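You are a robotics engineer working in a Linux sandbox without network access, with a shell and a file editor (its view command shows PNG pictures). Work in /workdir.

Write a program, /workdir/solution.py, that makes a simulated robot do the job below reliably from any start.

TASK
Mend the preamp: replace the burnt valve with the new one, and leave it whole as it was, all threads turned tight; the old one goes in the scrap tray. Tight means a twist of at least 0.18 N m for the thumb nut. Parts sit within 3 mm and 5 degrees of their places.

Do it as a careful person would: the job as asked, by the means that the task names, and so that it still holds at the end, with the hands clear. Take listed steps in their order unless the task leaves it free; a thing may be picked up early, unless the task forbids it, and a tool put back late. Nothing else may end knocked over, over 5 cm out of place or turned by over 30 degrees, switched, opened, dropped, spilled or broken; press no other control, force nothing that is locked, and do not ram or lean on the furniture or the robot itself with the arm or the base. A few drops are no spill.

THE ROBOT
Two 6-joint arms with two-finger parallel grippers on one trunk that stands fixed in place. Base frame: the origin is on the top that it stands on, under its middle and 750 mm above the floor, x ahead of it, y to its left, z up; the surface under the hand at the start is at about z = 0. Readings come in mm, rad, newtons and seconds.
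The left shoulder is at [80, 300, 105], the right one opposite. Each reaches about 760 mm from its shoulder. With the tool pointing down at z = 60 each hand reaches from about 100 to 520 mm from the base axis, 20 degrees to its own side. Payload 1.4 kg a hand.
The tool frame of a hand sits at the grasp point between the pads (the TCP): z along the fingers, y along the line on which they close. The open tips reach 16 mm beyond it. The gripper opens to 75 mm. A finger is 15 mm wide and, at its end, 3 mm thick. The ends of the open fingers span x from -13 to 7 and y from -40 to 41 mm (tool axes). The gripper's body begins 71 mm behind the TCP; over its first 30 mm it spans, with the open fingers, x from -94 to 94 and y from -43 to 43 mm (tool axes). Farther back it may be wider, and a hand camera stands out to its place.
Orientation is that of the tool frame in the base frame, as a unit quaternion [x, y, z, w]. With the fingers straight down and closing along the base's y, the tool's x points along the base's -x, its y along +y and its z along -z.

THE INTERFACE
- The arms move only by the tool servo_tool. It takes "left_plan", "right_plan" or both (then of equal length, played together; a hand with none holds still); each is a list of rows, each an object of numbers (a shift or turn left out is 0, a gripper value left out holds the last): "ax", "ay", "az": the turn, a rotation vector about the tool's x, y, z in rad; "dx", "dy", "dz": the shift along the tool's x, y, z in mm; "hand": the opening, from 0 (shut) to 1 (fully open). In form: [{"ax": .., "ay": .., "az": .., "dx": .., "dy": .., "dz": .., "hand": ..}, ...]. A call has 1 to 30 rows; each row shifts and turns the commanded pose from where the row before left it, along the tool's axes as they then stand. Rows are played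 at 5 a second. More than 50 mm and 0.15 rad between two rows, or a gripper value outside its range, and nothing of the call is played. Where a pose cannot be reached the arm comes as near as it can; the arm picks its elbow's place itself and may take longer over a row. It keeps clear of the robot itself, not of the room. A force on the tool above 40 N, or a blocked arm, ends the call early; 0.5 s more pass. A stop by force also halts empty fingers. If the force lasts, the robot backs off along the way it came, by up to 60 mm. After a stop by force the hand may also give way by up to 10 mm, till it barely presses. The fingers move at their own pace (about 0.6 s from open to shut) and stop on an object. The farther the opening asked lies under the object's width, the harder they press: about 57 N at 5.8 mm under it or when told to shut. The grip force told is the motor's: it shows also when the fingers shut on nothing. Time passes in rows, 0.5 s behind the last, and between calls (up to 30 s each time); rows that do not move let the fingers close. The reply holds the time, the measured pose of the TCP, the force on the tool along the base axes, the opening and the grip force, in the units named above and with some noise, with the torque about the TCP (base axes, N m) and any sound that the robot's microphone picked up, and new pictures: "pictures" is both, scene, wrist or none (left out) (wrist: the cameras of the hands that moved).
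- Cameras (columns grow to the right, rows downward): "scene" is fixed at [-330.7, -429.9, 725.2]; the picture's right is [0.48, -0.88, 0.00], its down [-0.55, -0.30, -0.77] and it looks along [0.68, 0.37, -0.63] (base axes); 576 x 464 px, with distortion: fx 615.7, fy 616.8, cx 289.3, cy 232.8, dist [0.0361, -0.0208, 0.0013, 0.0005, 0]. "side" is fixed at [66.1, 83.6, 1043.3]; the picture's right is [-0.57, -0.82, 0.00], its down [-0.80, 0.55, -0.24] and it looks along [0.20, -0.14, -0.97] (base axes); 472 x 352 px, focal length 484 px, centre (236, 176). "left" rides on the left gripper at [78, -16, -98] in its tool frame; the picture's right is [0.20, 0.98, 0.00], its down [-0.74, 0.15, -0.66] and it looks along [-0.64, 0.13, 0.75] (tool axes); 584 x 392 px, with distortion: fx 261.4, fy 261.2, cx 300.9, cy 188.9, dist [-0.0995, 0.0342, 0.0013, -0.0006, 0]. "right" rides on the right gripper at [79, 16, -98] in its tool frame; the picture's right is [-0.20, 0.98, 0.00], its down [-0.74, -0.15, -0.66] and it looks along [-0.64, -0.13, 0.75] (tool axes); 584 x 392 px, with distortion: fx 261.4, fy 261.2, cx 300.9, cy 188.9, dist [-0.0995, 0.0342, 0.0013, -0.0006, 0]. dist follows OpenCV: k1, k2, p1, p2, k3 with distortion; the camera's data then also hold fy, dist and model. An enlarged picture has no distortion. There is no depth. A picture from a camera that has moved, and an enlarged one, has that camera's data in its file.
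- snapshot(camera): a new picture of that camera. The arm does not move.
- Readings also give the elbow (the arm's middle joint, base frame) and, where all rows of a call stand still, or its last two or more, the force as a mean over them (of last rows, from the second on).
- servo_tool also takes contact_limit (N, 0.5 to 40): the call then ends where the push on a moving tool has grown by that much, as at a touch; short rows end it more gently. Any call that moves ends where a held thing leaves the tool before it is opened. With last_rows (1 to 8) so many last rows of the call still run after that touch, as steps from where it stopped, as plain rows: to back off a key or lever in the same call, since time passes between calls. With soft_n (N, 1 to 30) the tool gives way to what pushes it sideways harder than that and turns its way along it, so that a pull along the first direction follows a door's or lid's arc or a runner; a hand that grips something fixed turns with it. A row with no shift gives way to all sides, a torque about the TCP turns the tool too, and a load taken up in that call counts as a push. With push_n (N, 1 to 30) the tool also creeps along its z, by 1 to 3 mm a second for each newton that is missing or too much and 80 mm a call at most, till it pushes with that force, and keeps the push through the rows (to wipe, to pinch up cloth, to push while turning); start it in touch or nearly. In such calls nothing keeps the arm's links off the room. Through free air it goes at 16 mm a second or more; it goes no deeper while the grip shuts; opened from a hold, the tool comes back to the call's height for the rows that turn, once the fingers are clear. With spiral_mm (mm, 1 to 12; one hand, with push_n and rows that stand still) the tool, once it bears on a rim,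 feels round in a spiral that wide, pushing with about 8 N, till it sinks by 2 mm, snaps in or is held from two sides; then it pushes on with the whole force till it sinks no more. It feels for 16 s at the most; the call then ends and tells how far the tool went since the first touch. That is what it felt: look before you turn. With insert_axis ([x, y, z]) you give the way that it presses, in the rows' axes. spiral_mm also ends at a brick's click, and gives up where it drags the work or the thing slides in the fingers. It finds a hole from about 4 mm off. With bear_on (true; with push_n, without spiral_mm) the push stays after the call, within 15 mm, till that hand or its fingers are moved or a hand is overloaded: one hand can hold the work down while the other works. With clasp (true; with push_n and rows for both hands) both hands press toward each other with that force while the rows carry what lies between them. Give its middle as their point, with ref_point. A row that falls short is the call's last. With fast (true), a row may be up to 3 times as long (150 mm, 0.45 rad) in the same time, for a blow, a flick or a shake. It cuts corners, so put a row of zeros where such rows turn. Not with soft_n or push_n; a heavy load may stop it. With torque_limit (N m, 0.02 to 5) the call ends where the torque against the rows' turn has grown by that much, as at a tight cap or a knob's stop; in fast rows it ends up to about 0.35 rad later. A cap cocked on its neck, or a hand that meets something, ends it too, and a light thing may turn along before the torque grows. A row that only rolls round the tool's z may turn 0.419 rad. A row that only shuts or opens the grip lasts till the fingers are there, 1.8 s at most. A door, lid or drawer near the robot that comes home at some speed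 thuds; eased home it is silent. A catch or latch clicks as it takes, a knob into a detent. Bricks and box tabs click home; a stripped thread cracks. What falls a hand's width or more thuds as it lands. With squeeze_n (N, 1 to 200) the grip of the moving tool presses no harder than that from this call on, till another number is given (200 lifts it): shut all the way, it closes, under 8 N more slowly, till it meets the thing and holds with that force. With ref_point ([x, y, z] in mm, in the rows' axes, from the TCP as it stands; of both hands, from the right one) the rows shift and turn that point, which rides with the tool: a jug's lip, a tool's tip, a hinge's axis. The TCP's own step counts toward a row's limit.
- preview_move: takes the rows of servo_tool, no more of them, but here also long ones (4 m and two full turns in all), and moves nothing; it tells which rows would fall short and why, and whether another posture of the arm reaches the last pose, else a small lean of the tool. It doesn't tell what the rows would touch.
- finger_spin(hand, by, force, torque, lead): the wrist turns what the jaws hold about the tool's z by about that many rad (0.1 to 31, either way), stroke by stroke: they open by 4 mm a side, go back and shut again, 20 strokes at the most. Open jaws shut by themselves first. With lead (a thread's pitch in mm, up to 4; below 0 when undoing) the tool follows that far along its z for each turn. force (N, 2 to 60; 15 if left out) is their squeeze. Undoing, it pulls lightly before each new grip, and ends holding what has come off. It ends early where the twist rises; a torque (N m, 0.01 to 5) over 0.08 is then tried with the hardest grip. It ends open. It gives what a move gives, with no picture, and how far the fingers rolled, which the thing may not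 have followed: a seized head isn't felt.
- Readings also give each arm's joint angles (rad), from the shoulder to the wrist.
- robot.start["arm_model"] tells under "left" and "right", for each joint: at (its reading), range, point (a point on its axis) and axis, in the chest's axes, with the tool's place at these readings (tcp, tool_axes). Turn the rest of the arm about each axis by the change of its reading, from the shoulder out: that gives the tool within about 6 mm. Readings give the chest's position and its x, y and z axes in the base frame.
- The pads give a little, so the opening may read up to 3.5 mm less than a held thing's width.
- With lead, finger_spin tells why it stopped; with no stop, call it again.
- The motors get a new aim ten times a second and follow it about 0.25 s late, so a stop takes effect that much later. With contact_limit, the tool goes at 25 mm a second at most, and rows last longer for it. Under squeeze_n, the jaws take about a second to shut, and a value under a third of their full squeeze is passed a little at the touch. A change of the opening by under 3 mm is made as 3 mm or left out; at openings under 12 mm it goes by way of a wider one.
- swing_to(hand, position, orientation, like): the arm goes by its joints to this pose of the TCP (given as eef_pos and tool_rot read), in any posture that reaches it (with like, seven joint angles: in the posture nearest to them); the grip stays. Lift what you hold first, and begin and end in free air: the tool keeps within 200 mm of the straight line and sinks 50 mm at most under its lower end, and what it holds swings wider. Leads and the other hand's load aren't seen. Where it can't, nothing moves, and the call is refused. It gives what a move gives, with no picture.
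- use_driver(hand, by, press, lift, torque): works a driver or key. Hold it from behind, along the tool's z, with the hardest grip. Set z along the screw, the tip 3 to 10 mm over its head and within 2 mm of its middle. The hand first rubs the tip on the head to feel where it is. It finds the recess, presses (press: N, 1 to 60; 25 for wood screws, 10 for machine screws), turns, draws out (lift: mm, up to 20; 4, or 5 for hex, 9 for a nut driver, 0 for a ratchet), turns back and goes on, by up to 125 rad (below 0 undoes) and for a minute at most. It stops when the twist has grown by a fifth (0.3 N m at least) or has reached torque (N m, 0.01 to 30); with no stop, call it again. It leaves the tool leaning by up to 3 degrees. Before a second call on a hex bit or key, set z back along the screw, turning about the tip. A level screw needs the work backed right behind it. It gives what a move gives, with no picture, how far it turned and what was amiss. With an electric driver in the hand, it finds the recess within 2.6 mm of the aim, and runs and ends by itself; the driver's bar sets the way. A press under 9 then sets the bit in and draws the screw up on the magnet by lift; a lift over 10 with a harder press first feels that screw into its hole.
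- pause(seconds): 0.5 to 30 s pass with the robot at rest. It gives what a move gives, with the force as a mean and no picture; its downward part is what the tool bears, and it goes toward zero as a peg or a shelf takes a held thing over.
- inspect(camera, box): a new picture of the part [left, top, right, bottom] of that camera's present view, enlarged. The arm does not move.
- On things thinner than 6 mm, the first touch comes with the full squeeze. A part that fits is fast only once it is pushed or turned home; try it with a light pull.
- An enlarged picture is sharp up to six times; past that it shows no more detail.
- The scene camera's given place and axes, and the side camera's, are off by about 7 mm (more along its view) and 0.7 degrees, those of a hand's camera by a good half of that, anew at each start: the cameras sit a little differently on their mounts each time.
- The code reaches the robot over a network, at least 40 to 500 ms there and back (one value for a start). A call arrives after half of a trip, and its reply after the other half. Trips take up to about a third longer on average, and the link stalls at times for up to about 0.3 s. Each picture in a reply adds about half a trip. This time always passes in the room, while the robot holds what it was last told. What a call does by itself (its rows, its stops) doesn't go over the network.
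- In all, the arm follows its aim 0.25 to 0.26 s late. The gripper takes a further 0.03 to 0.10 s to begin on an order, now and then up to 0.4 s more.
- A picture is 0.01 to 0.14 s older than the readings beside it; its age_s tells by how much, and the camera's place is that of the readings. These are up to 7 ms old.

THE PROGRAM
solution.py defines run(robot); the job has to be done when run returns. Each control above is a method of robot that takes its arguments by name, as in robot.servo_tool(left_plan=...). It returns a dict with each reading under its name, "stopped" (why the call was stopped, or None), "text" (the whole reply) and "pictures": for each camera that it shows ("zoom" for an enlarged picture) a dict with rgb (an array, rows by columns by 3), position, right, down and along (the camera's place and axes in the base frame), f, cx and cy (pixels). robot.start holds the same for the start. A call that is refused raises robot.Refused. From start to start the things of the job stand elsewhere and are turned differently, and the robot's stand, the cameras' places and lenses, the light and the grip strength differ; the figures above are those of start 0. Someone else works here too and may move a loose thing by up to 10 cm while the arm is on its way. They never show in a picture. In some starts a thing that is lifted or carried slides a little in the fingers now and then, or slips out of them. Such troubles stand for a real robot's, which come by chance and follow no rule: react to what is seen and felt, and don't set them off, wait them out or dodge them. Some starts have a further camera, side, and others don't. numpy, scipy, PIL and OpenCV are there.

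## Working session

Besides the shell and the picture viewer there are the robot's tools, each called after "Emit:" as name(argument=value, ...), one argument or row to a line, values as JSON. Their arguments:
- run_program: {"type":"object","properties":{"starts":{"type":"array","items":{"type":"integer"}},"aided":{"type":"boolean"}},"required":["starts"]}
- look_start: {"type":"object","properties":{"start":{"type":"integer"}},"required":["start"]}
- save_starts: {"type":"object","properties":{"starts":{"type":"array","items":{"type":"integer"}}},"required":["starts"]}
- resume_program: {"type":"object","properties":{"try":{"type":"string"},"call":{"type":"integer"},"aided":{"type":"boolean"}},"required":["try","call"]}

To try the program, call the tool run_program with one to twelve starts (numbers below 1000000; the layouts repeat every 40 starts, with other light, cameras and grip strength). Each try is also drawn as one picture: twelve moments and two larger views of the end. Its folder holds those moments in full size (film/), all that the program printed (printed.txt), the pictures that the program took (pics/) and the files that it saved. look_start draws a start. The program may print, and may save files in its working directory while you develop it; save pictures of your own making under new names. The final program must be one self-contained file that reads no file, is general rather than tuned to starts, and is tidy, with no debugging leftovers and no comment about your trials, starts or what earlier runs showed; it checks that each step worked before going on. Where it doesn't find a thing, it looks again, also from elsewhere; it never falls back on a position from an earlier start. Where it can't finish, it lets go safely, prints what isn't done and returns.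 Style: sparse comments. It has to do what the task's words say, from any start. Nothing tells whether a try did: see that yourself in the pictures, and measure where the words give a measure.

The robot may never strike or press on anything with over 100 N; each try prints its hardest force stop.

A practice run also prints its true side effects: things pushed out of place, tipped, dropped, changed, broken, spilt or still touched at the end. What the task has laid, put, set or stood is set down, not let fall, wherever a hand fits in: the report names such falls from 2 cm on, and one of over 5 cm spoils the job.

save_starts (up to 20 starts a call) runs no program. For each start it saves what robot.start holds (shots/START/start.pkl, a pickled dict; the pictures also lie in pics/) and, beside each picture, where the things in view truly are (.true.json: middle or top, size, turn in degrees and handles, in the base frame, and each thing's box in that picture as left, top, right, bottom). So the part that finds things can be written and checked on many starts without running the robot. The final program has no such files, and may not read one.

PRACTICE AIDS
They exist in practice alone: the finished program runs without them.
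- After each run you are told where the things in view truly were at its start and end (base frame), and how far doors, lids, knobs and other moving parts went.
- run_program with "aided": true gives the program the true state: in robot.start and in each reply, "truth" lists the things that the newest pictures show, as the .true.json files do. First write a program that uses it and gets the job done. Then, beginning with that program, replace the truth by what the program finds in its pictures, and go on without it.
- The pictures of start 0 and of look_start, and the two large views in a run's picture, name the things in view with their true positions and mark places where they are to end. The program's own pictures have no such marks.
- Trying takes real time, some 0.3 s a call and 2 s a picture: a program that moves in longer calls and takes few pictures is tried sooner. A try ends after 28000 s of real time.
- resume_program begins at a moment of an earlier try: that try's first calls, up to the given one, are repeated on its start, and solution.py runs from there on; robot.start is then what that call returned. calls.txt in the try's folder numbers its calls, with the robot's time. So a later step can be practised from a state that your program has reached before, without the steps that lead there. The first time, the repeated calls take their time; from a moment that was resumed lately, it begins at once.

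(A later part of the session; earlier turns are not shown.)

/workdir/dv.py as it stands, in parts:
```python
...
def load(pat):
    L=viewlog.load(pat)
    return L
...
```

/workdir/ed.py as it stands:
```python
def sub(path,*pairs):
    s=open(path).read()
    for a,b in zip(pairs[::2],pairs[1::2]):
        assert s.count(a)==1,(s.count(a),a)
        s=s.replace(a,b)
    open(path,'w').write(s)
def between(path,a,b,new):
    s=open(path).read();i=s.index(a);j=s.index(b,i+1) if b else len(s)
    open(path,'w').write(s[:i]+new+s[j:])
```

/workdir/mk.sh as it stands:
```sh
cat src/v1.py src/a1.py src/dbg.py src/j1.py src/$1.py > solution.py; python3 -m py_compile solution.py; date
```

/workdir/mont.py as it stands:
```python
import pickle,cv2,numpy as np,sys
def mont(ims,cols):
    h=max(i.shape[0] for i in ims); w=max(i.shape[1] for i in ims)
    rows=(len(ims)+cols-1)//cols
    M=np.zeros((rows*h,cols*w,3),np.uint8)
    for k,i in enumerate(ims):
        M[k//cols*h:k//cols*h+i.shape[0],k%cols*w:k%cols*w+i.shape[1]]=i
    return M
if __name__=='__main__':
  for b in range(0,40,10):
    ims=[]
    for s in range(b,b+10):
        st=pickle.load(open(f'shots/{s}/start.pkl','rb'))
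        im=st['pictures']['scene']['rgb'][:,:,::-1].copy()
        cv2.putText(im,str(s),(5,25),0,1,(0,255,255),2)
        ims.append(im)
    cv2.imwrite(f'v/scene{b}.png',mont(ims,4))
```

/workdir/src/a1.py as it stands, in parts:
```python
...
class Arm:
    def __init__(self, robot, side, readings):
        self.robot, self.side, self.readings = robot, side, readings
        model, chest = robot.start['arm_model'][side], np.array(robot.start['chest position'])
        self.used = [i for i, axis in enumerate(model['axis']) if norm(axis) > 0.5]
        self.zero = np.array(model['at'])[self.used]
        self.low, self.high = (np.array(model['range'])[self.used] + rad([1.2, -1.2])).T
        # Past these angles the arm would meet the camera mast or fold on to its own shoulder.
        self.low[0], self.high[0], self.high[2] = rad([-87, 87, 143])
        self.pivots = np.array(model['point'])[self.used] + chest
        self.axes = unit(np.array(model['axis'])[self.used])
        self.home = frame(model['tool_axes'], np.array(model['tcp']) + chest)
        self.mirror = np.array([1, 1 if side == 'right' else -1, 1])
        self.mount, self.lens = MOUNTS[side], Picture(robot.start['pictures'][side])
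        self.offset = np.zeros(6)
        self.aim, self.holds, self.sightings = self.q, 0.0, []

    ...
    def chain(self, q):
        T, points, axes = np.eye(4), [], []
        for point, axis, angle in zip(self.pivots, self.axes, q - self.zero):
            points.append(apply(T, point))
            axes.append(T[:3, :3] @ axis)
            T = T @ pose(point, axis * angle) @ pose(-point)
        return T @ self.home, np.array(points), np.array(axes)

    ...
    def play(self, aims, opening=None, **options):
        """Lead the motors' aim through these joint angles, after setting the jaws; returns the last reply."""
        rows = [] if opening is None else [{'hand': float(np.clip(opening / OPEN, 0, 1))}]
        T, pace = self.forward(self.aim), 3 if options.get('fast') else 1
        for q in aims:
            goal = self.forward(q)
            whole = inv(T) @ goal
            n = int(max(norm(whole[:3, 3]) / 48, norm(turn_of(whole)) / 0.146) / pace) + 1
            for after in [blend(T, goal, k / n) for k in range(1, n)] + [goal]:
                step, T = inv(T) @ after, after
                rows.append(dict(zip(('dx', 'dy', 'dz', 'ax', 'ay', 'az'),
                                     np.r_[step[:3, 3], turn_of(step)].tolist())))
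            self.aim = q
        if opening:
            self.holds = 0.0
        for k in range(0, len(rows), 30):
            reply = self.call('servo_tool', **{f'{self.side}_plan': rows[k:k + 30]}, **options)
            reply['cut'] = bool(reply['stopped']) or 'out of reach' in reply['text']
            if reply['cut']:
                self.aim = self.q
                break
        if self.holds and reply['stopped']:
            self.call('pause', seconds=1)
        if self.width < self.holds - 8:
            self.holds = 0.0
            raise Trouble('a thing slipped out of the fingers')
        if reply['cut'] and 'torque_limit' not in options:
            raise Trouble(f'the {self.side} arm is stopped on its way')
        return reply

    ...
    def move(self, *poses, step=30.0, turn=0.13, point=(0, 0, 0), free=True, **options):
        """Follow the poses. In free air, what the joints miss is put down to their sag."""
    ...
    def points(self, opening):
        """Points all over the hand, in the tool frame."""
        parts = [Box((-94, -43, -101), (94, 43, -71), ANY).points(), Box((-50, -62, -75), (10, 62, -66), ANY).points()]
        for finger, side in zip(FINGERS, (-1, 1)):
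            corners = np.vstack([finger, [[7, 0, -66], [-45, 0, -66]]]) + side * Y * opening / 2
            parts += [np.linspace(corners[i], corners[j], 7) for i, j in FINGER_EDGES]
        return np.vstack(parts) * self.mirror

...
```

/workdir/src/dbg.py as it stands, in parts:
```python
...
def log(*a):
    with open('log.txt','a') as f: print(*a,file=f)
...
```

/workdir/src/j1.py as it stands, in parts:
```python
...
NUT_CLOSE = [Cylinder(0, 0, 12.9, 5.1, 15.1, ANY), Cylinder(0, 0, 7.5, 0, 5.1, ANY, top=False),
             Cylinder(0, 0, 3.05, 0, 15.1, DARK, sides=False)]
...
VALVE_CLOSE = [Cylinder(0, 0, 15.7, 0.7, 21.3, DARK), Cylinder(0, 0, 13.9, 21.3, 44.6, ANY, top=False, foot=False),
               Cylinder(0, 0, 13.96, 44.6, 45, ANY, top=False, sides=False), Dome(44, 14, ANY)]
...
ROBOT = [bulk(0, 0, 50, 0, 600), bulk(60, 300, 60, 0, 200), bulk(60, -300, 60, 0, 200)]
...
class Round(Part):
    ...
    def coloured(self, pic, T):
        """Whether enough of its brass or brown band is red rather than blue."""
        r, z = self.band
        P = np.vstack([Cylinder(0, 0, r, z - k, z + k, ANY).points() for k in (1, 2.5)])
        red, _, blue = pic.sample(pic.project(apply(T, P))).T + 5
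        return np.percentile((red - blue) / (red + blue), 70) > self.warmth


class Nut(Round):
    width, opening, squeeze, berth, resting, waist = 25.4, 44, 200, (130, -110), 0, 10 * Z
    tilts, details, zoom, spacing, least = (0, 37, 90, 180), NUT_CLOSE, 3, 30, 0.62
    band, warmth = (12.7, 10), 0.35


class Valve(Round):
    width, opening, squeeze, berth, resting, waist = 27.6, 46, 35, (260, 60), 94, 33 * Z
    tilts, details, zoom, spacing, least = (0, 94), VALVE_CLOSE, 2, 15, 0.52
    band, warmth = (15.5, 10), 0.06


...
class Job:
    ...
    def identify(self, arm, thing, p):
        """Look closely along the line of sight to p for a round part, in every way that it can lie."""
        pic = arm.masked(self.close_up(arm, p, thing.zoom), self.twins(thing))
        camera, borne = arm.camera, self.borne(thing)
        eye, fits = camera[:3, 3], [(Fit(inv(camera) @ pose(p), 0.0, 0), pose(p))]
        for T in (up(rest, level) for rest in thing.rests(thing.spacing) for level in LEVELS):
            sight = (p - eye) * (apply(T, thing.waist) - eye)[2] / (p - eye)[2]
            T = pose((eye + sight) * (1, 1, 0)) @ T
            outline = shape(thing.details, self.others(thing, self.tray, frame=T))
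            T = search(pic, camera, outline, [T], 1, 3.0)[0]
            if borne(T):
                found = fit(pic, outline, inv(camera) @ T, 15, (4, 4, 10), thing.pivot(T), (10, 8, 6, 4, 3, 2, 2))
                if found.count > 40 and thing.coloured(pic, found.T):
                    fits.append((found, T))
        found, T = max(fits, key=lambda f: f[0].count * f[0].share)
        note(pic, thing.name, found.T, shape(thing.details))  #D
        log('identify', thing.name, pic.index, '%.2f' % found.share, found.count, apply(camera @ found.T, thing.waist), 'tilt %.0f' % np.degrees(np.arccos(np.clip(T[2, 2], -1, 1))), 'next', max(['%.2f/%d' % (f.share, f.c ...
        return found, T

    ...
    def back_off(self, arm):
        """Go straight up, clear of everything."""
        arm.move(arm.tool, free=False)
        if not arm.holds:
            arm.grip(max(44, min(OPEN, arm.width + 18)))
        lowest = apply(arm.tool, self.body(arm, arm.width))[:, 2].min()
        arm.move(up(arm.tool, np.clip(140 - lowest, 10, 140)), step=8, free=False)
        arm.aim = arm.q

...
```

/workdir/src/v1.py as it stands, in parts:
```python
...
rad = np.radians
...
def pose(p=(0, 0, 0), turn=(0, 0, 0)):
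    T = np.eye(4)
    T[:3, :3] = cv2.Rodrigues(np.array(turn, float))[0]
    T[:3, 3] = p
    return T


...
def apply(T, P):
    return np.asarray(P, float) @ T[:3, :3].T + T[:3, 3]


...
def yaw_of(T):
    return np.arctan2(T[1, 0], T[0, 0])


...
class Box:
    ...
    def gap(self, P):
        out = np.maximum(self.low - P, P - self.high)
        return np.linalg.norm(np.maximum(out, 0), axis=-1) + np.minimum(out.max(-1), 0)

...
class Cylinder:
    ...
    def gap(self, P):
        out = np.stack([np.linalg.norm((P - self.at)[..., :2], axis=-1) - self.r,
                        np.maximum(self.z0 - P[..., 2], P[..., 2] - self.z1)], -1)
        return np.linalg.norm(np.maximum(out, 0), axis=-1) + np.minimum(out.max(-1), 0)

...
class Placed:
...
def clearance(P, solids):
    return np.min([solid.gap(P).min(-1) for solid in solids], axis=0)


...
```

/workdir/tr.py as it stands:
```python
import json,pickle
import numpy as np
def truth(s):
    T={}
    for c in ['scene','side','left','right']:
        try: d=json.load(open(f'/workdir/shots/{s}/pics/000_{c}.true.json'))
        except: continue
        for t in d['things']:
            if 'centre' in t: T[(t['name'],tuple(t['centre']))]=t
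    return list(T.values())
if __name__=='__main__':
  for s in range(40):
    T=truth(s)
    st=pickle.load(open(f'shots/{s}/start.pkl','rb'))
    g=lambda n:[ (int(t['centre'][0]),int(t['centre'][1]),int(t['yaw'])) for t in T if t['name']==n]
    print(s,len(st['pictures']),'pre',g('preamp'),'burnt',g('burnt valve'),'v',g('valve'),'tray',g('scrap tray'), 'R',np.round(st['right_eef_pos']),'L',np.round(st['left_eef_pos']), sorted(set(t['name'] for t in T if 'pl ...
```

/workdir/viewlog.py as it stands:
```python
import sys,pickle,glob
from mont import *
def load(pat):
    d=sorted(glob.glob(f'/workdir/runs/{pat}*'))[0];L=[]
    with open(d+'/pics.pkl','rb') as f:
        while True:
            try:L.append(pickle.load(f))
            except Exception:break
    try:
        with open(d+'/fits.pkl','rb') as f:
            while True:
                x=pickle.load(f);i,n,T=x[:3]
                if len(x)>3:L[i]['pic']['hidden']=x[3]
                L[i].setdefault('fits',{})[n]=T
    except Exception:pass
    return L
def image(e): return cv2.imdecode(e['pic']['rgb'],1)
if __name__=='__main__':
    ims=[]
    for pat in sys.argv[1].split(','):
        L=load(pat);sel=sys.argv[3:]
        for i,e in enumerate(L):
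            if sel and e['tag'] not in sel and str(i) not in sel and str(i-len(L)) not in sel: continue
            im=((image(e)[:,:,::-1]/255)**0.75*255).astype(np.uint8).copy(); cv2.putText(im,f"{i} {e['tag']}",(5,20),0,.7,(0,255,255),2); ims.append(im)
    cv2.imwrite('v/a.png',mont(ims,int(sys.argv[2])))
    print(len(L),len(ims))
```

Emit:
run_program(
  starts=[114],
  aided=true,
)

```text
start 114: the program ran to its end; ended at 18 s after 96 calls; force stops 0; side effects: none; picture: runs/028_start114/film.png
truly, at the start (base frame, mm): preamp middle [244.0, -140.0, 64.0], turned -103.0 degrees; valve cage middle [253.0, -101.0, 75.0], turned -103.0 degrees; valve middle [259.0, -76.0, 73.0], turned -103.0 degrees; valve middle [290.0, 238.0, 42.0], turned -88.0 degrees; thumb nut middle [267.0, -42.0, 121.0], turned -103.0 degrees; thumb nut middle [239.0, -160.0, 121.0], turned -103.0 degrees; burnt valve middle [247.0, -126.0, 73.0], turned -103.0 degrees; scrap tray inside top [296.0, -373.0, 4.0], turned -88.0 degrees; green plug middle [452.0, 309.0, 7.0], turned -90.0 degrees; red lead middle [334.0, 329.0, 4.0]; green plug middle [452.0, 349.0, 7.0], turned -90.0 degrees; blue lead middle [334.0, 389.0, 4.0]; valve holder middle [290.0, 238.0, 10.0], turned -88.0 degrees; scrap tray middle [296.0, -373.0, 15.0], turned -88.0 degrees; red plug middle [242.0, 309.0, 7.0], turned -90.0 degrees; green lead middle [545.0, 329.0, 4.0]
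truly, at the end (base frame, mm): preamp middle [244.0, -140.0, 64.0], turned -103.0 degrees; valve cage middle [253.0, -101.0, 75.0], turned -103.0 degrees; valve middle [259.0, -76.0, 73.0], turned -103.0 degrees; valve middle [290.0, 238.0, 42.0], turned -88.0 degrees; thumb nut middle [267.0, -42.0, 121.0], turned -103.0 degrees; thumb nut middle [239.0, -160.0, 121.0], turned -103.0 degrees; burnt valve middle [247.0, -126.0, 73.0], turned -103.0 degrees; scrap tray inside top [296.0, -373.0, 4.0], turned -88.0 degrees; green plug middle [452.0, 309.0, 7.0], turned -90.0 degrees; red lead middle [334.0, 329.0, 4.0]; green plug middle [452.0, 349.0, 7.0], turned -90.0 degrees; blue lead middle [334.0, 389.0, 4.0]; valve holder middle [290.0, 238.0, 10.0], turned -88.0 degrees; scrap tray middle [296.0, -373.0, 15.0], turned -88.0 degrees; red plug middle [242.0, 309.0, 7.0], turned -90.0 degrees; green lead middle [545.0, 329.0, 4.0]
right -10 120 [ 65. -34.  97.] ......
right 10 100 [66. 57. 97.] ......
right 25 85 [ 67. 123.  76.] ......
right 35 75 [ 68. 163.  53.] ......
right 45 66 [ 69. 198.  19.] .OOOOO
right 45 45 [ 69. 192. 111.] OOOOOO
right 32 55 [ 68. 142. 161.] ......
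right 55 40 [ 69. 226.  54.] OOOOOO
left -10 120 [ 65. 566.  97.] ......
left 10 100 [ 66. 657.  97.] ......
left 25 85 [ 67. 723.  76.] ......
left 35 75 [ 68. 763.  53.] ......
left 45 66 [ 69. 798.  19.] ......
left 45 45 [ 69. 792. 111.] ......
left 32 55 [ 68. 742. 161.] ......
left 55 40 [ 69. 826.  54.] ......
```

```bash
cd /workdir && sh mk.sh e7 >/dev/null && python3 - <<'E'
from dv import *
s=pickle.load(open('shots/34/start.pkl','rb'))
class R: start=s
a=Arm(R,'right',dict(s))
q=rad([87,44.8,66.5,78,129.1,106])
T,P,A=a.chain(q);print(T.round(2));print(P.round());print('cam',apply(T,[[78,16,-98]]).round());H=apply(T,a.points(44));print(H.min(0).round(),H.max(0).round())
print([ (b.gap(H).min()) for b in ROBOT])
print(s['left_joint angles'])
E
grep -E "^ +[0-9]+ left" runs/027_start114/log.txt | tail -1 | cut -c1-120; python3 - <<'E'
import json,numpy as np
D=[json.loads(l) for l in open('/workdir/runs/027_start114/calls.jsonl')]
print(np.degrees([d['q'] for d in D if d['side']=='left'][-1]).round())
E
```

```text
[[ -0.74   0.26   0.62 154.4 ]
 [  0.21   0.96  -0.16 126.45]
 [ -0.64   0.02  -0.77  30.65]
 [  0.     0.     0.     1.  ]]
[[  60. -300.   64.]
 [  61. -280.  105.]
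 [  71.  -94.  292.]
 [  84.  155.  259.]
 [  85.  182.  180.]
 [ 105.  138.  159.]]
cam [[ 40. 174.  56.]]
[11. 66. 15.] [191. 204. 169.]
[np.float64(66.3778111997265), np.float64(39.647872498569384), np.float64(313.8069453659334)]
[0.009, 0.442, 0.0, 1.335, 1.381, 1.562, 0.012]
  377 left_=18 t 747.4 rt 1015 [270.  343.  158.2] F [ 1.1 -0.1  0.9] T [-0.04  0.01  0.02] w 40.0 0.0 lag [-0.5  0.2 -0
[-12.  -4. 100.  83.  89.   1.]
```

View /workdir/runs/027_start114/film.png

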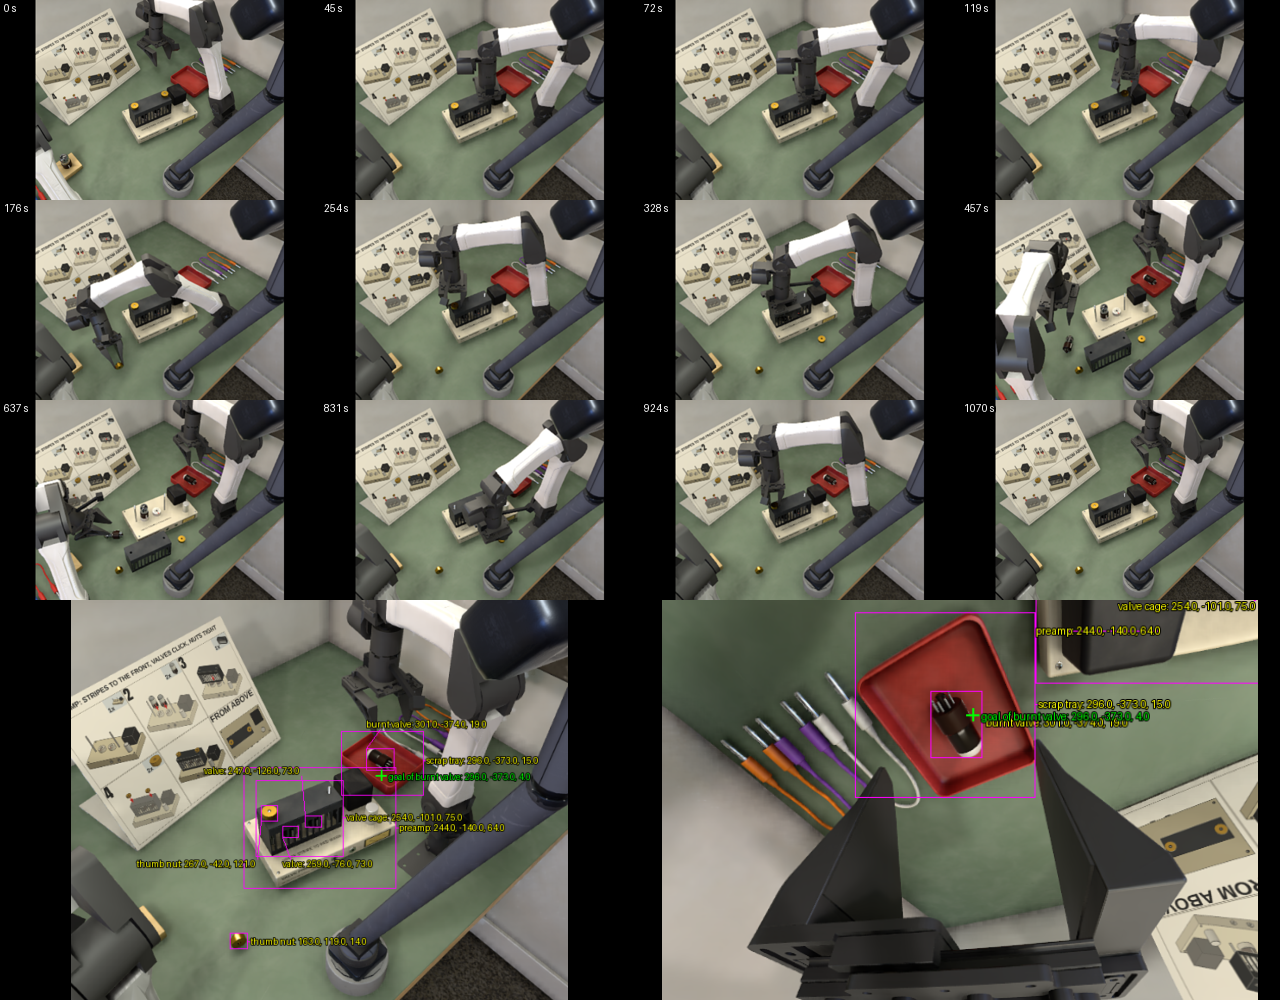

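```bash
cd /workdir && for e in e8 e9 e10; do echo "== $e"; cat src/$e.py | head -30 | cut -c1-220; done; cat sm.py
```

```text
== e8
def truths(arm,name):
    out={}
    for cam in (arm.side,'scene'):
        for t in arm.robot.snapshot(camera=cam).get('truth',[]):
            if name in t['name']: out[tuple(t['centre'])]=t
    return list(out.values())
def drop_and_look(job,arm,thing,name,zoom):
    p0=thing.T[:3,3].copy();r=arm.grip(50);r2=arm.call('pause',seconds=3)
    thing.on=thing.at=None
    ts=[t for t in truths(arm,name) if t['centre'][2]<119 or t['tilt']>5]
    ts=[t for t in ts if not any(norm(np.array(t['centre'])-k)<3 for k in KNOWN)]
    print('DROP',name,p0.round(),[(t['name'],t['centre'],t['yaw'],t['tilt']) for t in ts],[l for x in (r,r2) for l in x['text'].split('\n') if 'heard' in l])
    if not ts or ts[0]['centre'][2]<-20: return
    t=min(ts,key=lambda t:norm((np.array(t['centre'])-p0)[:2]));c=np.array(t['centre']);KNOWN.append(c)
    job.back_off(arm)
    for shift in ((0,0,0),(30,-50,0)):
        job.travel(arm,job.vantage(arm,c+shift+np.array([(x,y,0) for x in(-30,30) for y in(-30,30)])))
        a=arm.masked(arm.picture());note(a,'none',np.eye(4))
        b=arm.masked(arm.picture(arm.box(apply(inv(arm.camera),c),zoom)));note(b,'none',np.eye(4))
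        log('SHOT',a.index,b.index,json.dumps(t))
KNOWN=[]
@guarded
def run(robot):
    job=Job(robot);R,L=job.right,job.left
    rng=np.random.default_rng(int(robot.start['right_eef_pos'][0]*1000+robot.start['left_eef_pos'][2]*77))
    job.survey()
    job.burnt=0
    job.withdraw(R)
    job.take_new();job.in_hand(L,job.new)
    p=job.new.T[:3,3]
== e9
PLAN=[];RNG=[None]
_travel=Job.travel
def _dtravel(self,arm,goal,opening=None):
    load=self.load(arm)
    if not(load and arm.holds and TAG[0] in PLAN): return _travel(self,arm,goal,opening)
    PLAN.remove(TAG[0])
    def part(*poses,**o):
        path=arm.route(poses,10);k=int(len(path)*RNG[0].uniform(0.1,1))+1
        arm.play(arm.led(path[:k][::-1][::3][::-1]))
    arm.move=part
    try: _travel(self,arm,goal,opening)
    finally: del arm.move
    p=load[0].T[:3,3].round();arm.grip(min(75,arm.width+12));arm.holds=0;arm.call('pause',seconds=1.5)
    print('DROP',TAG[0],load[0].name,p);log('DROP',TAG[0],load[0].name,p)
    raise Trouble('let go on purpose')
Job.travel=_dtravel
_run=run
@guarded
def run(robot):
    rng=RNG[0]=np.random.default_rng(int(robot.start['right_eef_pos'][0]*1000+robot.start['left_eef_pos'][2]*77))
    PLAN[:]=[str(rng.choice(['nut0','nut1'])),str(rng.choice(['open','laid'])),str(rng.choice(['caged','tight1']))]
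    log('PLAN',PLAN)
    _run(robot)
== e10
PLAN=[];RNG=[None]
_travel=Job.travel
def _dtravel(self,arm,goal,opening=None):
    load=self.load(arm)
    if not(load and arm.holds and TAG[0] in PLAN): return _travel(self,arm,goal,opening)
    PLAN.remove(TAG[0])
    def part(*poses,**o):
        path=arm.route(poses,10);k=int(len(path)*RNG[0].uniform(0.1,1))+1
        arm.play(arm.led(path[:k][::-1][::3][::-1]))
    arm.move=part
    try: _travel(self,arm,goal,opening)
    finally: del arm.move
    p=load[0].T[:3,3].round();arm.grip(min(75,arm.width+12));arm.holds=0;arm.call('pause',seconds=1.5)
    print('DROP',TAG[0],load[0].name,p);log('DROP',TAG[0],load[0].name,p)
    raise Trouble('let go on purpose')
Job.travel=_dtravel
@guarded
def run(robot):
    rng=RNG[0]=np.random.default_rng(int(robot.start['right_eef_pos'][0]*1000+robot.start['left_eef_pos'][2]*77))
    job=Job(robot);k=int(rng.integers(2));nut=job.nuts[k]
    PLAN[:]=['a','c','v'];job.burnt=0
    checkpoint(job,'start');job.attempt(job.survey)
    def part(name,*step):
        checkpoint(job,name)
        try: job.attempt(*step);print(name,'ok')
        except Stuck as e: print(name,'STUCK',e);job.let_go()
    def valve():
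        new=job.new
        if new.on is not job.left: job.fetch(job.left,new,job.keyed_grasp)
        if TAG[0] in PLAN: job.travel(job.left,job.preamp.T@pose(SOCKETS[1]+(-60,0,100))@inv(new.at))
import sys,glob,re
for d in sorted(glob.glob('runs/%s_*'%sys.argv[1])):
    t=open(d+'/log.txt').read().split('\n');ph='start';out=[];feel=[];ex=[]
    for l in t:
        if l.startswith('CHECK'):ph=l.split()[1]
        elif l.startswith(('TROUBLE','SLIP','poor')):ex.append(ph+':'+l[:70].replace('TROUBLE ',''))
        elif 'heard: ' in l and 'snap' not in l:ex.append(ph+':'+re.search(r"heard: [^']*",l).group(0))
        elif l.startswith('feel'):feel.append(('|' if l.split()[1]=='0' else '')+l.split()[1])
        elif l.startswith('pull'):out.append('pull%.1f'%float(l.split()[1]))
        elif l.startswith('cage ends'):out.append('ends'+re.sub(r'\s+',' ',l[9:]))
        elif l.startswith('tighten'):v=l[9:-1].split();out.append('T%d:%s'%(len(v)-1,v[-1]))
        elif l.startswith('push'):out.append('push'+l.split()[1])
    print(d[9:],'feel',' '.join(feel),' '.join(out))
    for e in ex[:int(sys.argv[2]) if len(sys.argv)>2 else 8]:print('     ',e)
```

```bash
cd /workdir && cp src/j1.py src/j1_027.py && cp src/a1.py src/a1_027.py && cat > edit11.py <<'E'
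from ed import *
J='src/j1.py';A='src/a1.py'
sub(A,"rad([-87, 87, 143])","rad([-84, 84, 143])")
sub(A,"self.aim, self.holds, self.sightings = self.q, 0.0, []","self.aim, self.holds, self.hemmed, self.sightings = self.q, 0.0, False, []")
sub(A,"""            reply['cut'] = bool(reply['stopped']) or 'out of reach' in reply['text']
""","""            self.hemmed = 'out of reach' in reply['text']
            reply['cut'] = bool(reply['stopped']) or self.hemmed
""")
sub(J,"""    tilts, details, zoom, spacing, least = (0, 37, 90, 180), NUT_CLOSE, 3, 30, 0.62
""","""    tilts, details, zoom, spacing, least, plenty = (0, 37, 90, 180), NUT_CLOSE, 3, 30, 0.62, 50
""")
sub(J,"""    tilts, details, zoom, spacing, least = (0, 94), VALVE_CLOSE, 2, 15, 0.52
""","""    tilts, details, zoom, spacing, least, plenty = (0, 94), VALVE_CLOSE, 2, 15, 0.52, 85
""")
sub(J,"if found.count > 40 and thing.coloured(pic, found.T):","if found.count > max(40, thing.plenty * found.share) and thing.coloured(pic, found.T):")
sub(J,"""        \"\"\"Go straight up, clear of everything.\"\"\"
        arm.move(arm.tool, free=False)
""","""        \"\"\"Go straight up, clear of everything; first away from the robot's body if that has stopped the arm.\"\"\"
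        arm.move(pose(np.array([25, 0, 15]) * (arm.hemmed and not arm.holds)) @ arm.tool, free=False)
""")
E
python3 edit11.py && cat > src/e14.py <<'E'
PLAN={};RNG=[None]
_ck=checkpoint
def checkpoint(job,name):
    _ck(job,name)
    if name in PLAN:
        t={'preamp':job.preamp,'tray':job.tray,'holder':job.holder,'cage':job.cage,'n1':job.nuts[1],'n0':job.nuts[0]}[PLAN[name]]
        rng=RNG[0]
        for _ in range(200):
            a=rng.uniform(0,6.3);d=rng.uniform(25,100)*np.array([np.cos(a),np.sin(a),0]);w=rad(rng.uniform(-20,20))
            T=pose(t.T[:3,3]+d,Z*(yaw_of(t.T)+w));P=apply(T,t.points)
            o=[Placed(s,u.T) for u in job.things if u is not t and u.on is None for s in u.solids]
            if clearance(P,o+ROBOT)>5 and P[:,0].max()<385 and P[:,0].min()>70 and abs(T[1,3])<430:
                t.at=T;log('MOVED',t.name,d,np.degrees(w));print(name,PLAN[name],d.round());break
_run=run
@guarded
def run(robot):
    rng=RNG[0]=np.random.default_rng(int(robot.start['right_eef_pos'][0]*1000+robot.start['left_eef_pos'][2]*77)+1)
    PLAN[str(rng.choice(['nut0','nut1','cage','open']))]='preamp'
    if 'open' not in PLAN: PLAN['open']='tray'
    PLAN['laid']=str(rng.choice(['holder','holder','preamp']))
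    PLAN['plugged']=str(rng.choice(['cage','cage','preamp']))
    PLAN['caged']=str(rng.choice(['n1','preamp']))
    PLAN['tight1']='n0'
    _run(robot)
E
sh mk.sh e7; python3 fake.py 0 | tail -3; sh mk.sh e14
```

```text
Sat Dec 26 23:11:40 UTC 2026
choose 0 [0.]
The preamp is mended.
cpu 24 s, robot 559 s
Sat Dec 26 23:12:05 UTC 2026
```

Emit:
run_program(
  starts=[100,103,108,113,115,118],
  aided=true,
)

```text
start 100: the program ran to its end; ended at 998 s after 481 calls; force stops 0; side effects: none; picture: runs/029_start100/film.png
truly, at the start (base frame, mm): preamp middle [279.0, -146.0, 64.0], turned -103.0 degrees; valve cage middle [288.0, -107.0, 75.0], turned -103.0 degrees; valve middle [293.0, -82.0, 73.0], turned -103.0 degrees; valve middle [288.0, 183.0, 42.0], turned -82.0 degrees; thumb nut middle [301.0, -48.0, 121.0], turned -103.0 degrees; thumb nut middle [274.0, -167.0, 121.0], turned -103.0 degrees; burnt valve middle [282.0, -133.0, 73.0], turned -103.0 degrees; scrap tray inside top [298.0, -366.0, 4.0], turned -89.0 degrees; green plug middle [452.0, 309.0, 7.0], turned -90.0 degrees; red lead middle [334.0, 329.0, 4.0]; green plug middle [452.0, 349.0, 7.0], turned -90.0 degrees; blue lead middle [334.0, 389.0, 4.0]; scrap tray middle [298.0, -366.0, 15.0], turned -89.0 degrees; red plug middle [242.0, 309.0, 7.0], turned -90.0 degrees; valve holder middle [288.0, 183.0, 10.0], turned -82.0 degrees; green lead middle [545.0, 329.0, 4.0]
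truly, at the end (base frame, mm): preamp middle [279.0, -146.0, 64.0], turned -103.0 degrees; valve cage middle [287.0, -108.0, 75.0], turned -102.0 degrees; valve middle [293.0, -82.0, 73.0], turned -103.0 degrees; valve middle [282.0, -133.0, 73.0], turned -102.0 degrees; thumb nut middle [301.0, -48.0, 121.0], turned 21.0 degrees; thumb nut middle [274.0, -167.0, 121.0], turned -91.0 degrees; burnt valve middle [301.0, -365.0, 19.0], turned 76.0 degrees; scrap tray inside top [298.0, -366.0, 4.0], turned -89.0 degrees; red plug middle [242.0, 349.0, 7.0], turned -90.0 degrees; blue plug middle [242.0, 369.0, 7.0], turned -90.0 degrees; red plug middle [242.0, 309.0, 7.0], turned -90.0 degrees; scrap tray middle [298.0, -366.0, 15.0], turned -89.0 degrees; blue plug middle [242.0, 409.0, 7.0], turned -90.0 degrees; red lead middle [334.0, 329.0, 4.0]; blue lead middle [334.0, 389.0, 4.0]; yellow plug middle [242.0, 429.0, 7.0], turned -90.0 degrees
open preamp [-26.  30.   0.]
laid holder [-38. -30.   0.]
plugged cage [-27. -15.   0.]
caged preamp [12. 35.  0.]
tight1 n0 [-12.  28.   0.]
The preamp is mended.

start 103: the program ran to its end; ended at 971 s after 490 calls; force stops 0; side effects: none; picture: runs/029_start103/film.png
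truly, at the start (base frame, mm): preamp middle [237.0, -142.0, 64.0], turned -94.0 degrees; valve cage middle [240.0, -102.0, 75.0], turned -94.0 degrees; valve middle [241.0, -76.0, 73.0], turned -94.0 degrees; valve middle [280.0, 189.0, 42.0], turned -113.0 degrees; thumb nut middle [244.0, -41.0, 121.0], turned -94.0 degrees; thumb nut middle [236.0, -163.0, 121.0], turned -94.0 degrees; burnt valve middle [238.0, -128.0, 73.0], turned -94.0 degrees; scrap tray inside top [284.0, -363.0, 4.0], turned -82.0 degrees; green plug middle [452.0, 309.0, 7.0], turned -90.0 degrees; red lead middle [334.0, 329.0, 4.0]; green plug middle [452.0, 349.0, 7.0], turned -90.0 degrees; blue lead middle [334.0, 389.0, 4.0]; scrap tray middle [284.0, -363.0, 15.0], turned -82.0 degrees; red plug middle [242.0, 309.0, 7.0], turned -90.0 degrees; valve holder middle [280.0, 189.0, 10.0], turned -113.0 degrees; red plug middle [242.0, 349.0, 7.0], turned -90.0 degrees
truly, at the end (base frame, mm): preamp middle [237.0, -142.0, 64.0], turned -94.0 degrees; valve cage middle [240.0, -102.0, 75.0], turned -93.0 degrees; valve middle [241.0, -76.0, 73.0], turned -94.0 degrees; valve middle [238.0, -128.0, 73.0], turned -93.0 degrees; thumb nut middle [243.0, -41.0, 121.0], turned 106.0 degrees; thumb nut middle [236.0, -163.0, 121.0], turned 89.0 degrees; burnt valve middle [288.0, -359.0, 19.0], turned -66.0 degrees; scrap tray inside top [284.0, -363.0, 4.0], turned -82.0 degrees; red plug middle [242.0, 349.0, 7.0], turned -90.0 degrees; scrap tray middle [284.0, -363.0, 15.0], turned -82.0 degrees; blue plug middle [242.0, 369.0, 7.0], turned -90.0 degrees; red plug middle [242.0, 309.0, 7.0], turned -90.0 degrees; blue plug middle [242.0, 409.0, 7.0], turned -90.0 degrees; red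 lead middle [334.0, 329.0, 4.0]; blue lead middle [334.0, 389.0, 4.0]; yellow plug middle [242.0, 429.0, 7.0], turned -90.0 degrees
nut1 preamp [-13.  80.   0.]
open tray [-26.  15.   0.]
laid holder [20. 93.  0.]
plugged cage [-17. -29.   0.]
caged preamp [19. 22.  0.]
tight1 n0 [-3. 61.  0.]
The preamp is mended.

start 108: the program ran to its end; ended at 969 s after 485 calls; force stops 0; side effects: none; picture: runs/029_start108/film.png
truly, at the start (base frame, mm): preamp middle [233.0, -172.0, 64.0], turned -92.0 degrees; valve cage middle [235.0, -132.0, 75.0], turned -92.0 degrees; valve middle [236.0, -106.0, 73.0], turned -92.0 degrees; valve middle [276.0, 159.0, 42.0], turned -104.0 degrees; thumb nut middle [237.0, -71.0, 121.0], turned -92.0 degrees; thumb nut middle [232.0, -193.0, 121.0], turned -92.0 degrees; burnt valve middle [234.0, -158.0, 73.0], turned -92.0 degrees; scrap tray inside top [284.0, -413.0, 4.0], turned -89.0 degrees; red lead middle [334.0, 279.0, 4.0]; green plug middle [452.0, 299.0, 7.0], turned -90.0 degrees; blue lead middle [334.0, 339.0, 4.0]; green plug middle [452.0, 259.0, 7.0], turned -90.0 degrees; yellow lead middle [334.0, 399.0, 4.0]; red plug middle [242.0, 299.0, 7.0], turned -90.0 degrees; blue plug middle [242.0, 319.0, 7.0], turned -90.0 degrees; red plug middle [242.0, 259.0, 7.0], turned -90.0 degrees
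truly, at the end (base frame, mm): preamp middle [233.0, -172.0, 64.0], turned -92.0 degrees; valve cage middle [235.0, -131.0, 75.0], turned -92.0 degrees; valve middle [236.0, -106.0, 73.0], turned -92.0 degrees; valve middle [234.0, -158.0, 73.0], turned -93.0 degrees; thumb nut middle [237.0, -71.0, 121.0], turned -87.0 degrees; thumb nut middle [232.0, -193.0, 121.0], turned -40.0 degrees; burnt valve middle [287.0, -411.0, 19.0], turned 75.0 degrees; scrap tray inside top [284.0, -413.0, 4.0], turned -89.0 degrees; blue plug middle [242.0, 359.0, 7.0], turned -90.0 degrees; blue plug middle [242.0, 319.0, 7.0], turned -90.0 degrees; yellow plug middle [242.0, 379.0, 7.0], turned -90.0 degrees; red plug middle [242.0, 299.0, 7.0], turned -90.0 degrees; scrap tray middle [284.0, -413.0, 15.0], turned -89.0 degrees; yellow plug middle [242.0, 419.0, 7.0], turned -90.0 degrees; red plug middle [242.0, 259.0, 7.0], turned -90.0 degrees; blue lead middle [334.0, 339.0, 4.0]
cage preamp [ 38. -17.   0.]
open tray [-65.  27.   0.]
laid holder [-32.  18.   0.]
plugged cage [11. 30.  0.]
caged n1 [-15.  65.   0.]
tight1 n0 [ 21. -95.   0.]
The preamp is mended.

start 113: the program ran to its end; ended at 1078 s after 510 calls; force stops 0; side effects: none; picture: runs/029_start113/film.png
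truly, at the start (base frame, mm): preamp middle [280.0, -143.0, 64.0], turned -73.0 degrees; valve cage middle [268.0, -104.0, 75.0], turned -73.0 degrees; valve middle [271.0, 242.0, 42.0], turned -101.0 degrees; thumb nut middle [250.0, -46.0, 121.0], turned -73.0 degrees; thumb nut middle [286.0, -163.0, 121.0], turned -73.0 degrees; burnt valve middle [276.0, -129.0, 73.0], turned -73.0 degrees; scrap tray inside top [300.0, -368.0, 4.0], turned -90.0 degrees; green plug middle [452.0, 309.0, 7.0], turned -90.0 degrees; red lead middle [334.0, 329.0, 4.0]; green plug middle [452.0, 349.0, 7.0], turned -90.0 degrees; blue lead middle [334.0, 389.0, 4.0]; scrap tray middle [300.0, -368.0, 15.0], turned -90.0 degrees; valve holder middle [271.0, 242.0, 10.0], turned -101.0 degrees; red plug middle [242.0, 309.0, 7.0], turned -90.0 degrees; green lead middle [545.0, 329.0, 4.0]; yellow lead middle [334.0, 449.0, 4.0]
truly, at the end (base frame, mm): preamp middle [280.0, -142.0, 64.0], turned -73.0 degrees; valve cage middle [269.0, -104.0, 75.0], turned -72.0 degrees; valve middle [260.0, -79.0, 73.0], turned -73.0 degrees; valve middle [276.0, -129.0, 73.0], turned -72.0 degrees; thumb nut middle [250.0, -46.0, 121.0], turned -67.0 degrees; thumb nut middle [286.0, -163.0, 121.0], turned 15.0 degrees; burnt valve middle [299.0, -373.0, 19.0], turned 75.0 degrees; scrap tray inside top [300.0, -368.0, 4.0], turned -90.0 degrees; scrap tray middle [300.0, -368.0, 15.0], turned -90.0 degrees; red plug middle [242.0, 309.0, 7.0], turned -90.0 degrees; red lead middle [334.0, 329.0, 4.0]; valve holder middle [271.0, 242.0, 10.0], turned -101.0 degrees; yellow plug middle [242.0, 469.0, 7.0], turned -90.0 degrees; white plug middle [242.0, -461.0, 7.0], turned -90.0 degrees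; white lead middle [335.0, -481.0, 4.0]; white plug middle [242.0, -501.0, 7.0], turned -90.0 degrees
cage preamp [-46.   6.   0.]
open tray [  3. -37.   0.]
laid holder [-39.  29.   0.]
plugged cage [67. -4.  0.]
caged preamp [-37.  36.   0.]
tight1 n0 [-15. -54.   0.]
The preamp is mended.

start 115: the program ran to its end; ended at 1107 s after 466 calls; force stops 0; side effects: none; picture: runs/029_start115/film.png
truly, at the start (base frame, mm): preamp middle [251.0, -148.0, 64.0], turned -86.0 degrees; valve cage middle [248.0, -108.0, 75.0], turned -86.0 degrees; valve middle [246.0, -82.0, 73.0], turned -86.0 degrees; valve middle [307.0, 187.0, 42.0], turned -80.0 degrees; thumb nut middle [243.0, -47.0, 121.0], turned -86.0 degrees; thumb nut middle [252.0, -169.0, 121.0], turned -86.0 degrees; burnt valve middle [250.0, -134.0, 73.0], turned -86.0 degrees; scrap tray inside top [271.0, -365.0, 4.0], turned -85.0 degrees; green plug middle [452.0, 309.0, 7.0], turned -90.0 degrees; red lead middle [334.0, 329.0, 4.0]; green plug middle [452.0, 349.0, 7.0], turned -90.0 degrees; blue lead middle [334.0, 389.0, 4.0]; valve holder middle [307.0, 188.0, 10.0], turned -80.0 degrees; scrap tray middle [271.0, -365.0, 15.0], turned -85.0 degrees; red plug middle [242.0, 309.0, 7.0], turned -90.0 degrees; green lead middle [545.0, 329.0, 4.0]
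truly, at the end (base frame, mm): preamp middle [251.0, -148.0, 64.0], turned -86.0 degrees; valve cage middle [248.0, -108.0, 75.0], turned -86.0 degrees; valve middle [246.0, -82.0, 73.0], turned -86.0 degrees; valve middle [250.0, -134.0, 73.0], turned -85.0 degrees; thumb nut middle [243.0, -47.0, 121.0], turned -81.0 degrees; thumb nut middle [252.0, -169.0, 121.0], turned -82.0 degrees; burnt valve middle [277.0, -366.0, 19.0], turned 79.0 degrees; scrap tray inside top [271.0, -365.0, 4.0], turned -85.0 degrees; scrap tray middle [271.0, -365.0, 15.0], turned -85.0 degrees; red plug middle [242.0, 349.0, 7.0], turned -90.0 degrees; blue plug middle [242.0, 369.0, 7.0], turned -90.0 degrees; red plug middle [242.0, 309.0, 7.0], turned -90.0 degrees; red lead middle [334.0, 329.0, 4.0]; blue plug middle [242.0, 409.0, 7.0], turned -90.0 degrees; blue lead middle [334.0, 389.0, 4.0]; yellow plug middle [242.0, 429.0, 7.0], turned -90.0 degrees
nut0 preamp [-13.  22.   0.]
open tray [-44. -25.   0.]
laid holder [-52.  39.   0.]
plugged preamp [33.  1.  0.]
caged n1 [-16. -43.   0.]
tight1 n0 [ 9. 76.  0.]
The preamp is mended.

start 118: the program ran to its end; ended at 1158 s after 509 calls; force stops 0; side effects: none; picture: runs/029_start118/film.png
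truly, at the start (base frame, mm): preamp middle [228.0, -141.0, 64.0], turned -88.0 degrees; valve cage middle [227.0, -101.0, 75.0], turned -88.0 degrees; valve middle [226.0, -75.0, 73.0], turned -88.0 degrees; valve middle [278.0, 194.0, 42.0], turned -124.0 degrees; thumb nut middle [225.0, -40.0, 121.0], turned -88.0 degrees; thumb nut middle [229.0, -162.0, 121.0], turned -88.0 degrees; burnt valve middle [228.0, -127.0, 73.0], turned -88.0 degrees; scrap tray inside top [276.0, -368.0, 4.0], turned -86.0 degrees; green plug middle [452.0, 309.0, 7.0], turned -90.0 degrees; red lead middle [334.0, 329.0, 4.0]; green plug middle [452.0, 349.0, 7.0], turned -90.0 degrees; blue lead middle [334.0, 389.0, 4.0]; scrap tray middle [276.0, -368.0, 15.0], turned -86.0 degrees; red plug middle [242.0, 309.0, 7.0], turned -90.0 degrees; valve holder middle [278.0, 194.0, 10.0], turned -124.0 degrees; green lead middle [545.0, 329.0, 4.0]
truly, at the end (base frame, mm): preamp middle [228.0, -141.0, 64.0], turned -88.0 degrees; valve cage middle [227.0, -100.0, 75.0], turned -88.0 degrees; valve middle [226.0, -75.0, 73.0], turned -88.0 degrees; valve middle [228.0, -127.0, 73.0], turned -87.0 degrees; thumb nut middle [225.0, -40.0, 121.0], turned -66.0 degrees; thumb nut middle [229.0, -162.0, 121.0], turned -65.0 degrees; burnt valve middle [282.0, -369.0, 19.0], turned 78.0 degrees; scrap tray inside top [276.0, -368.0, 4.0], turned -86.0 degrees; red plug middle [242.0, 349.0, 7.0], turned -90.0 degrees; blue plug middle [242.0, 369.0, 7.0], turned -90.0 degrees; scrap tray middle [276.0, -368.0, 15.0], turned -86.0 degrees; red plug middle [242.0, 309.0, 7.0], turned -90.0 degrees; blue plug middle [242.0, 409.0, 7.0], turned -90.0 degrees; red lead middle [334.0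, 329.0, 4.0]; yellow plug middle [242.0, 429.0, 7.0], turned -90.0 degrees; blue lead middle [334.0, 389.0, 4.0]
cage preamp [38. 10.  0.]
open tray [-55.  -6.   0.]
laid holder [15. 61.  0.]
plugged cage [-35.  14.   0.]
caged preamp [-26.  10.   0.]
tight1 n0 [ 21. -97.   0.]
The preamp is mended.
```

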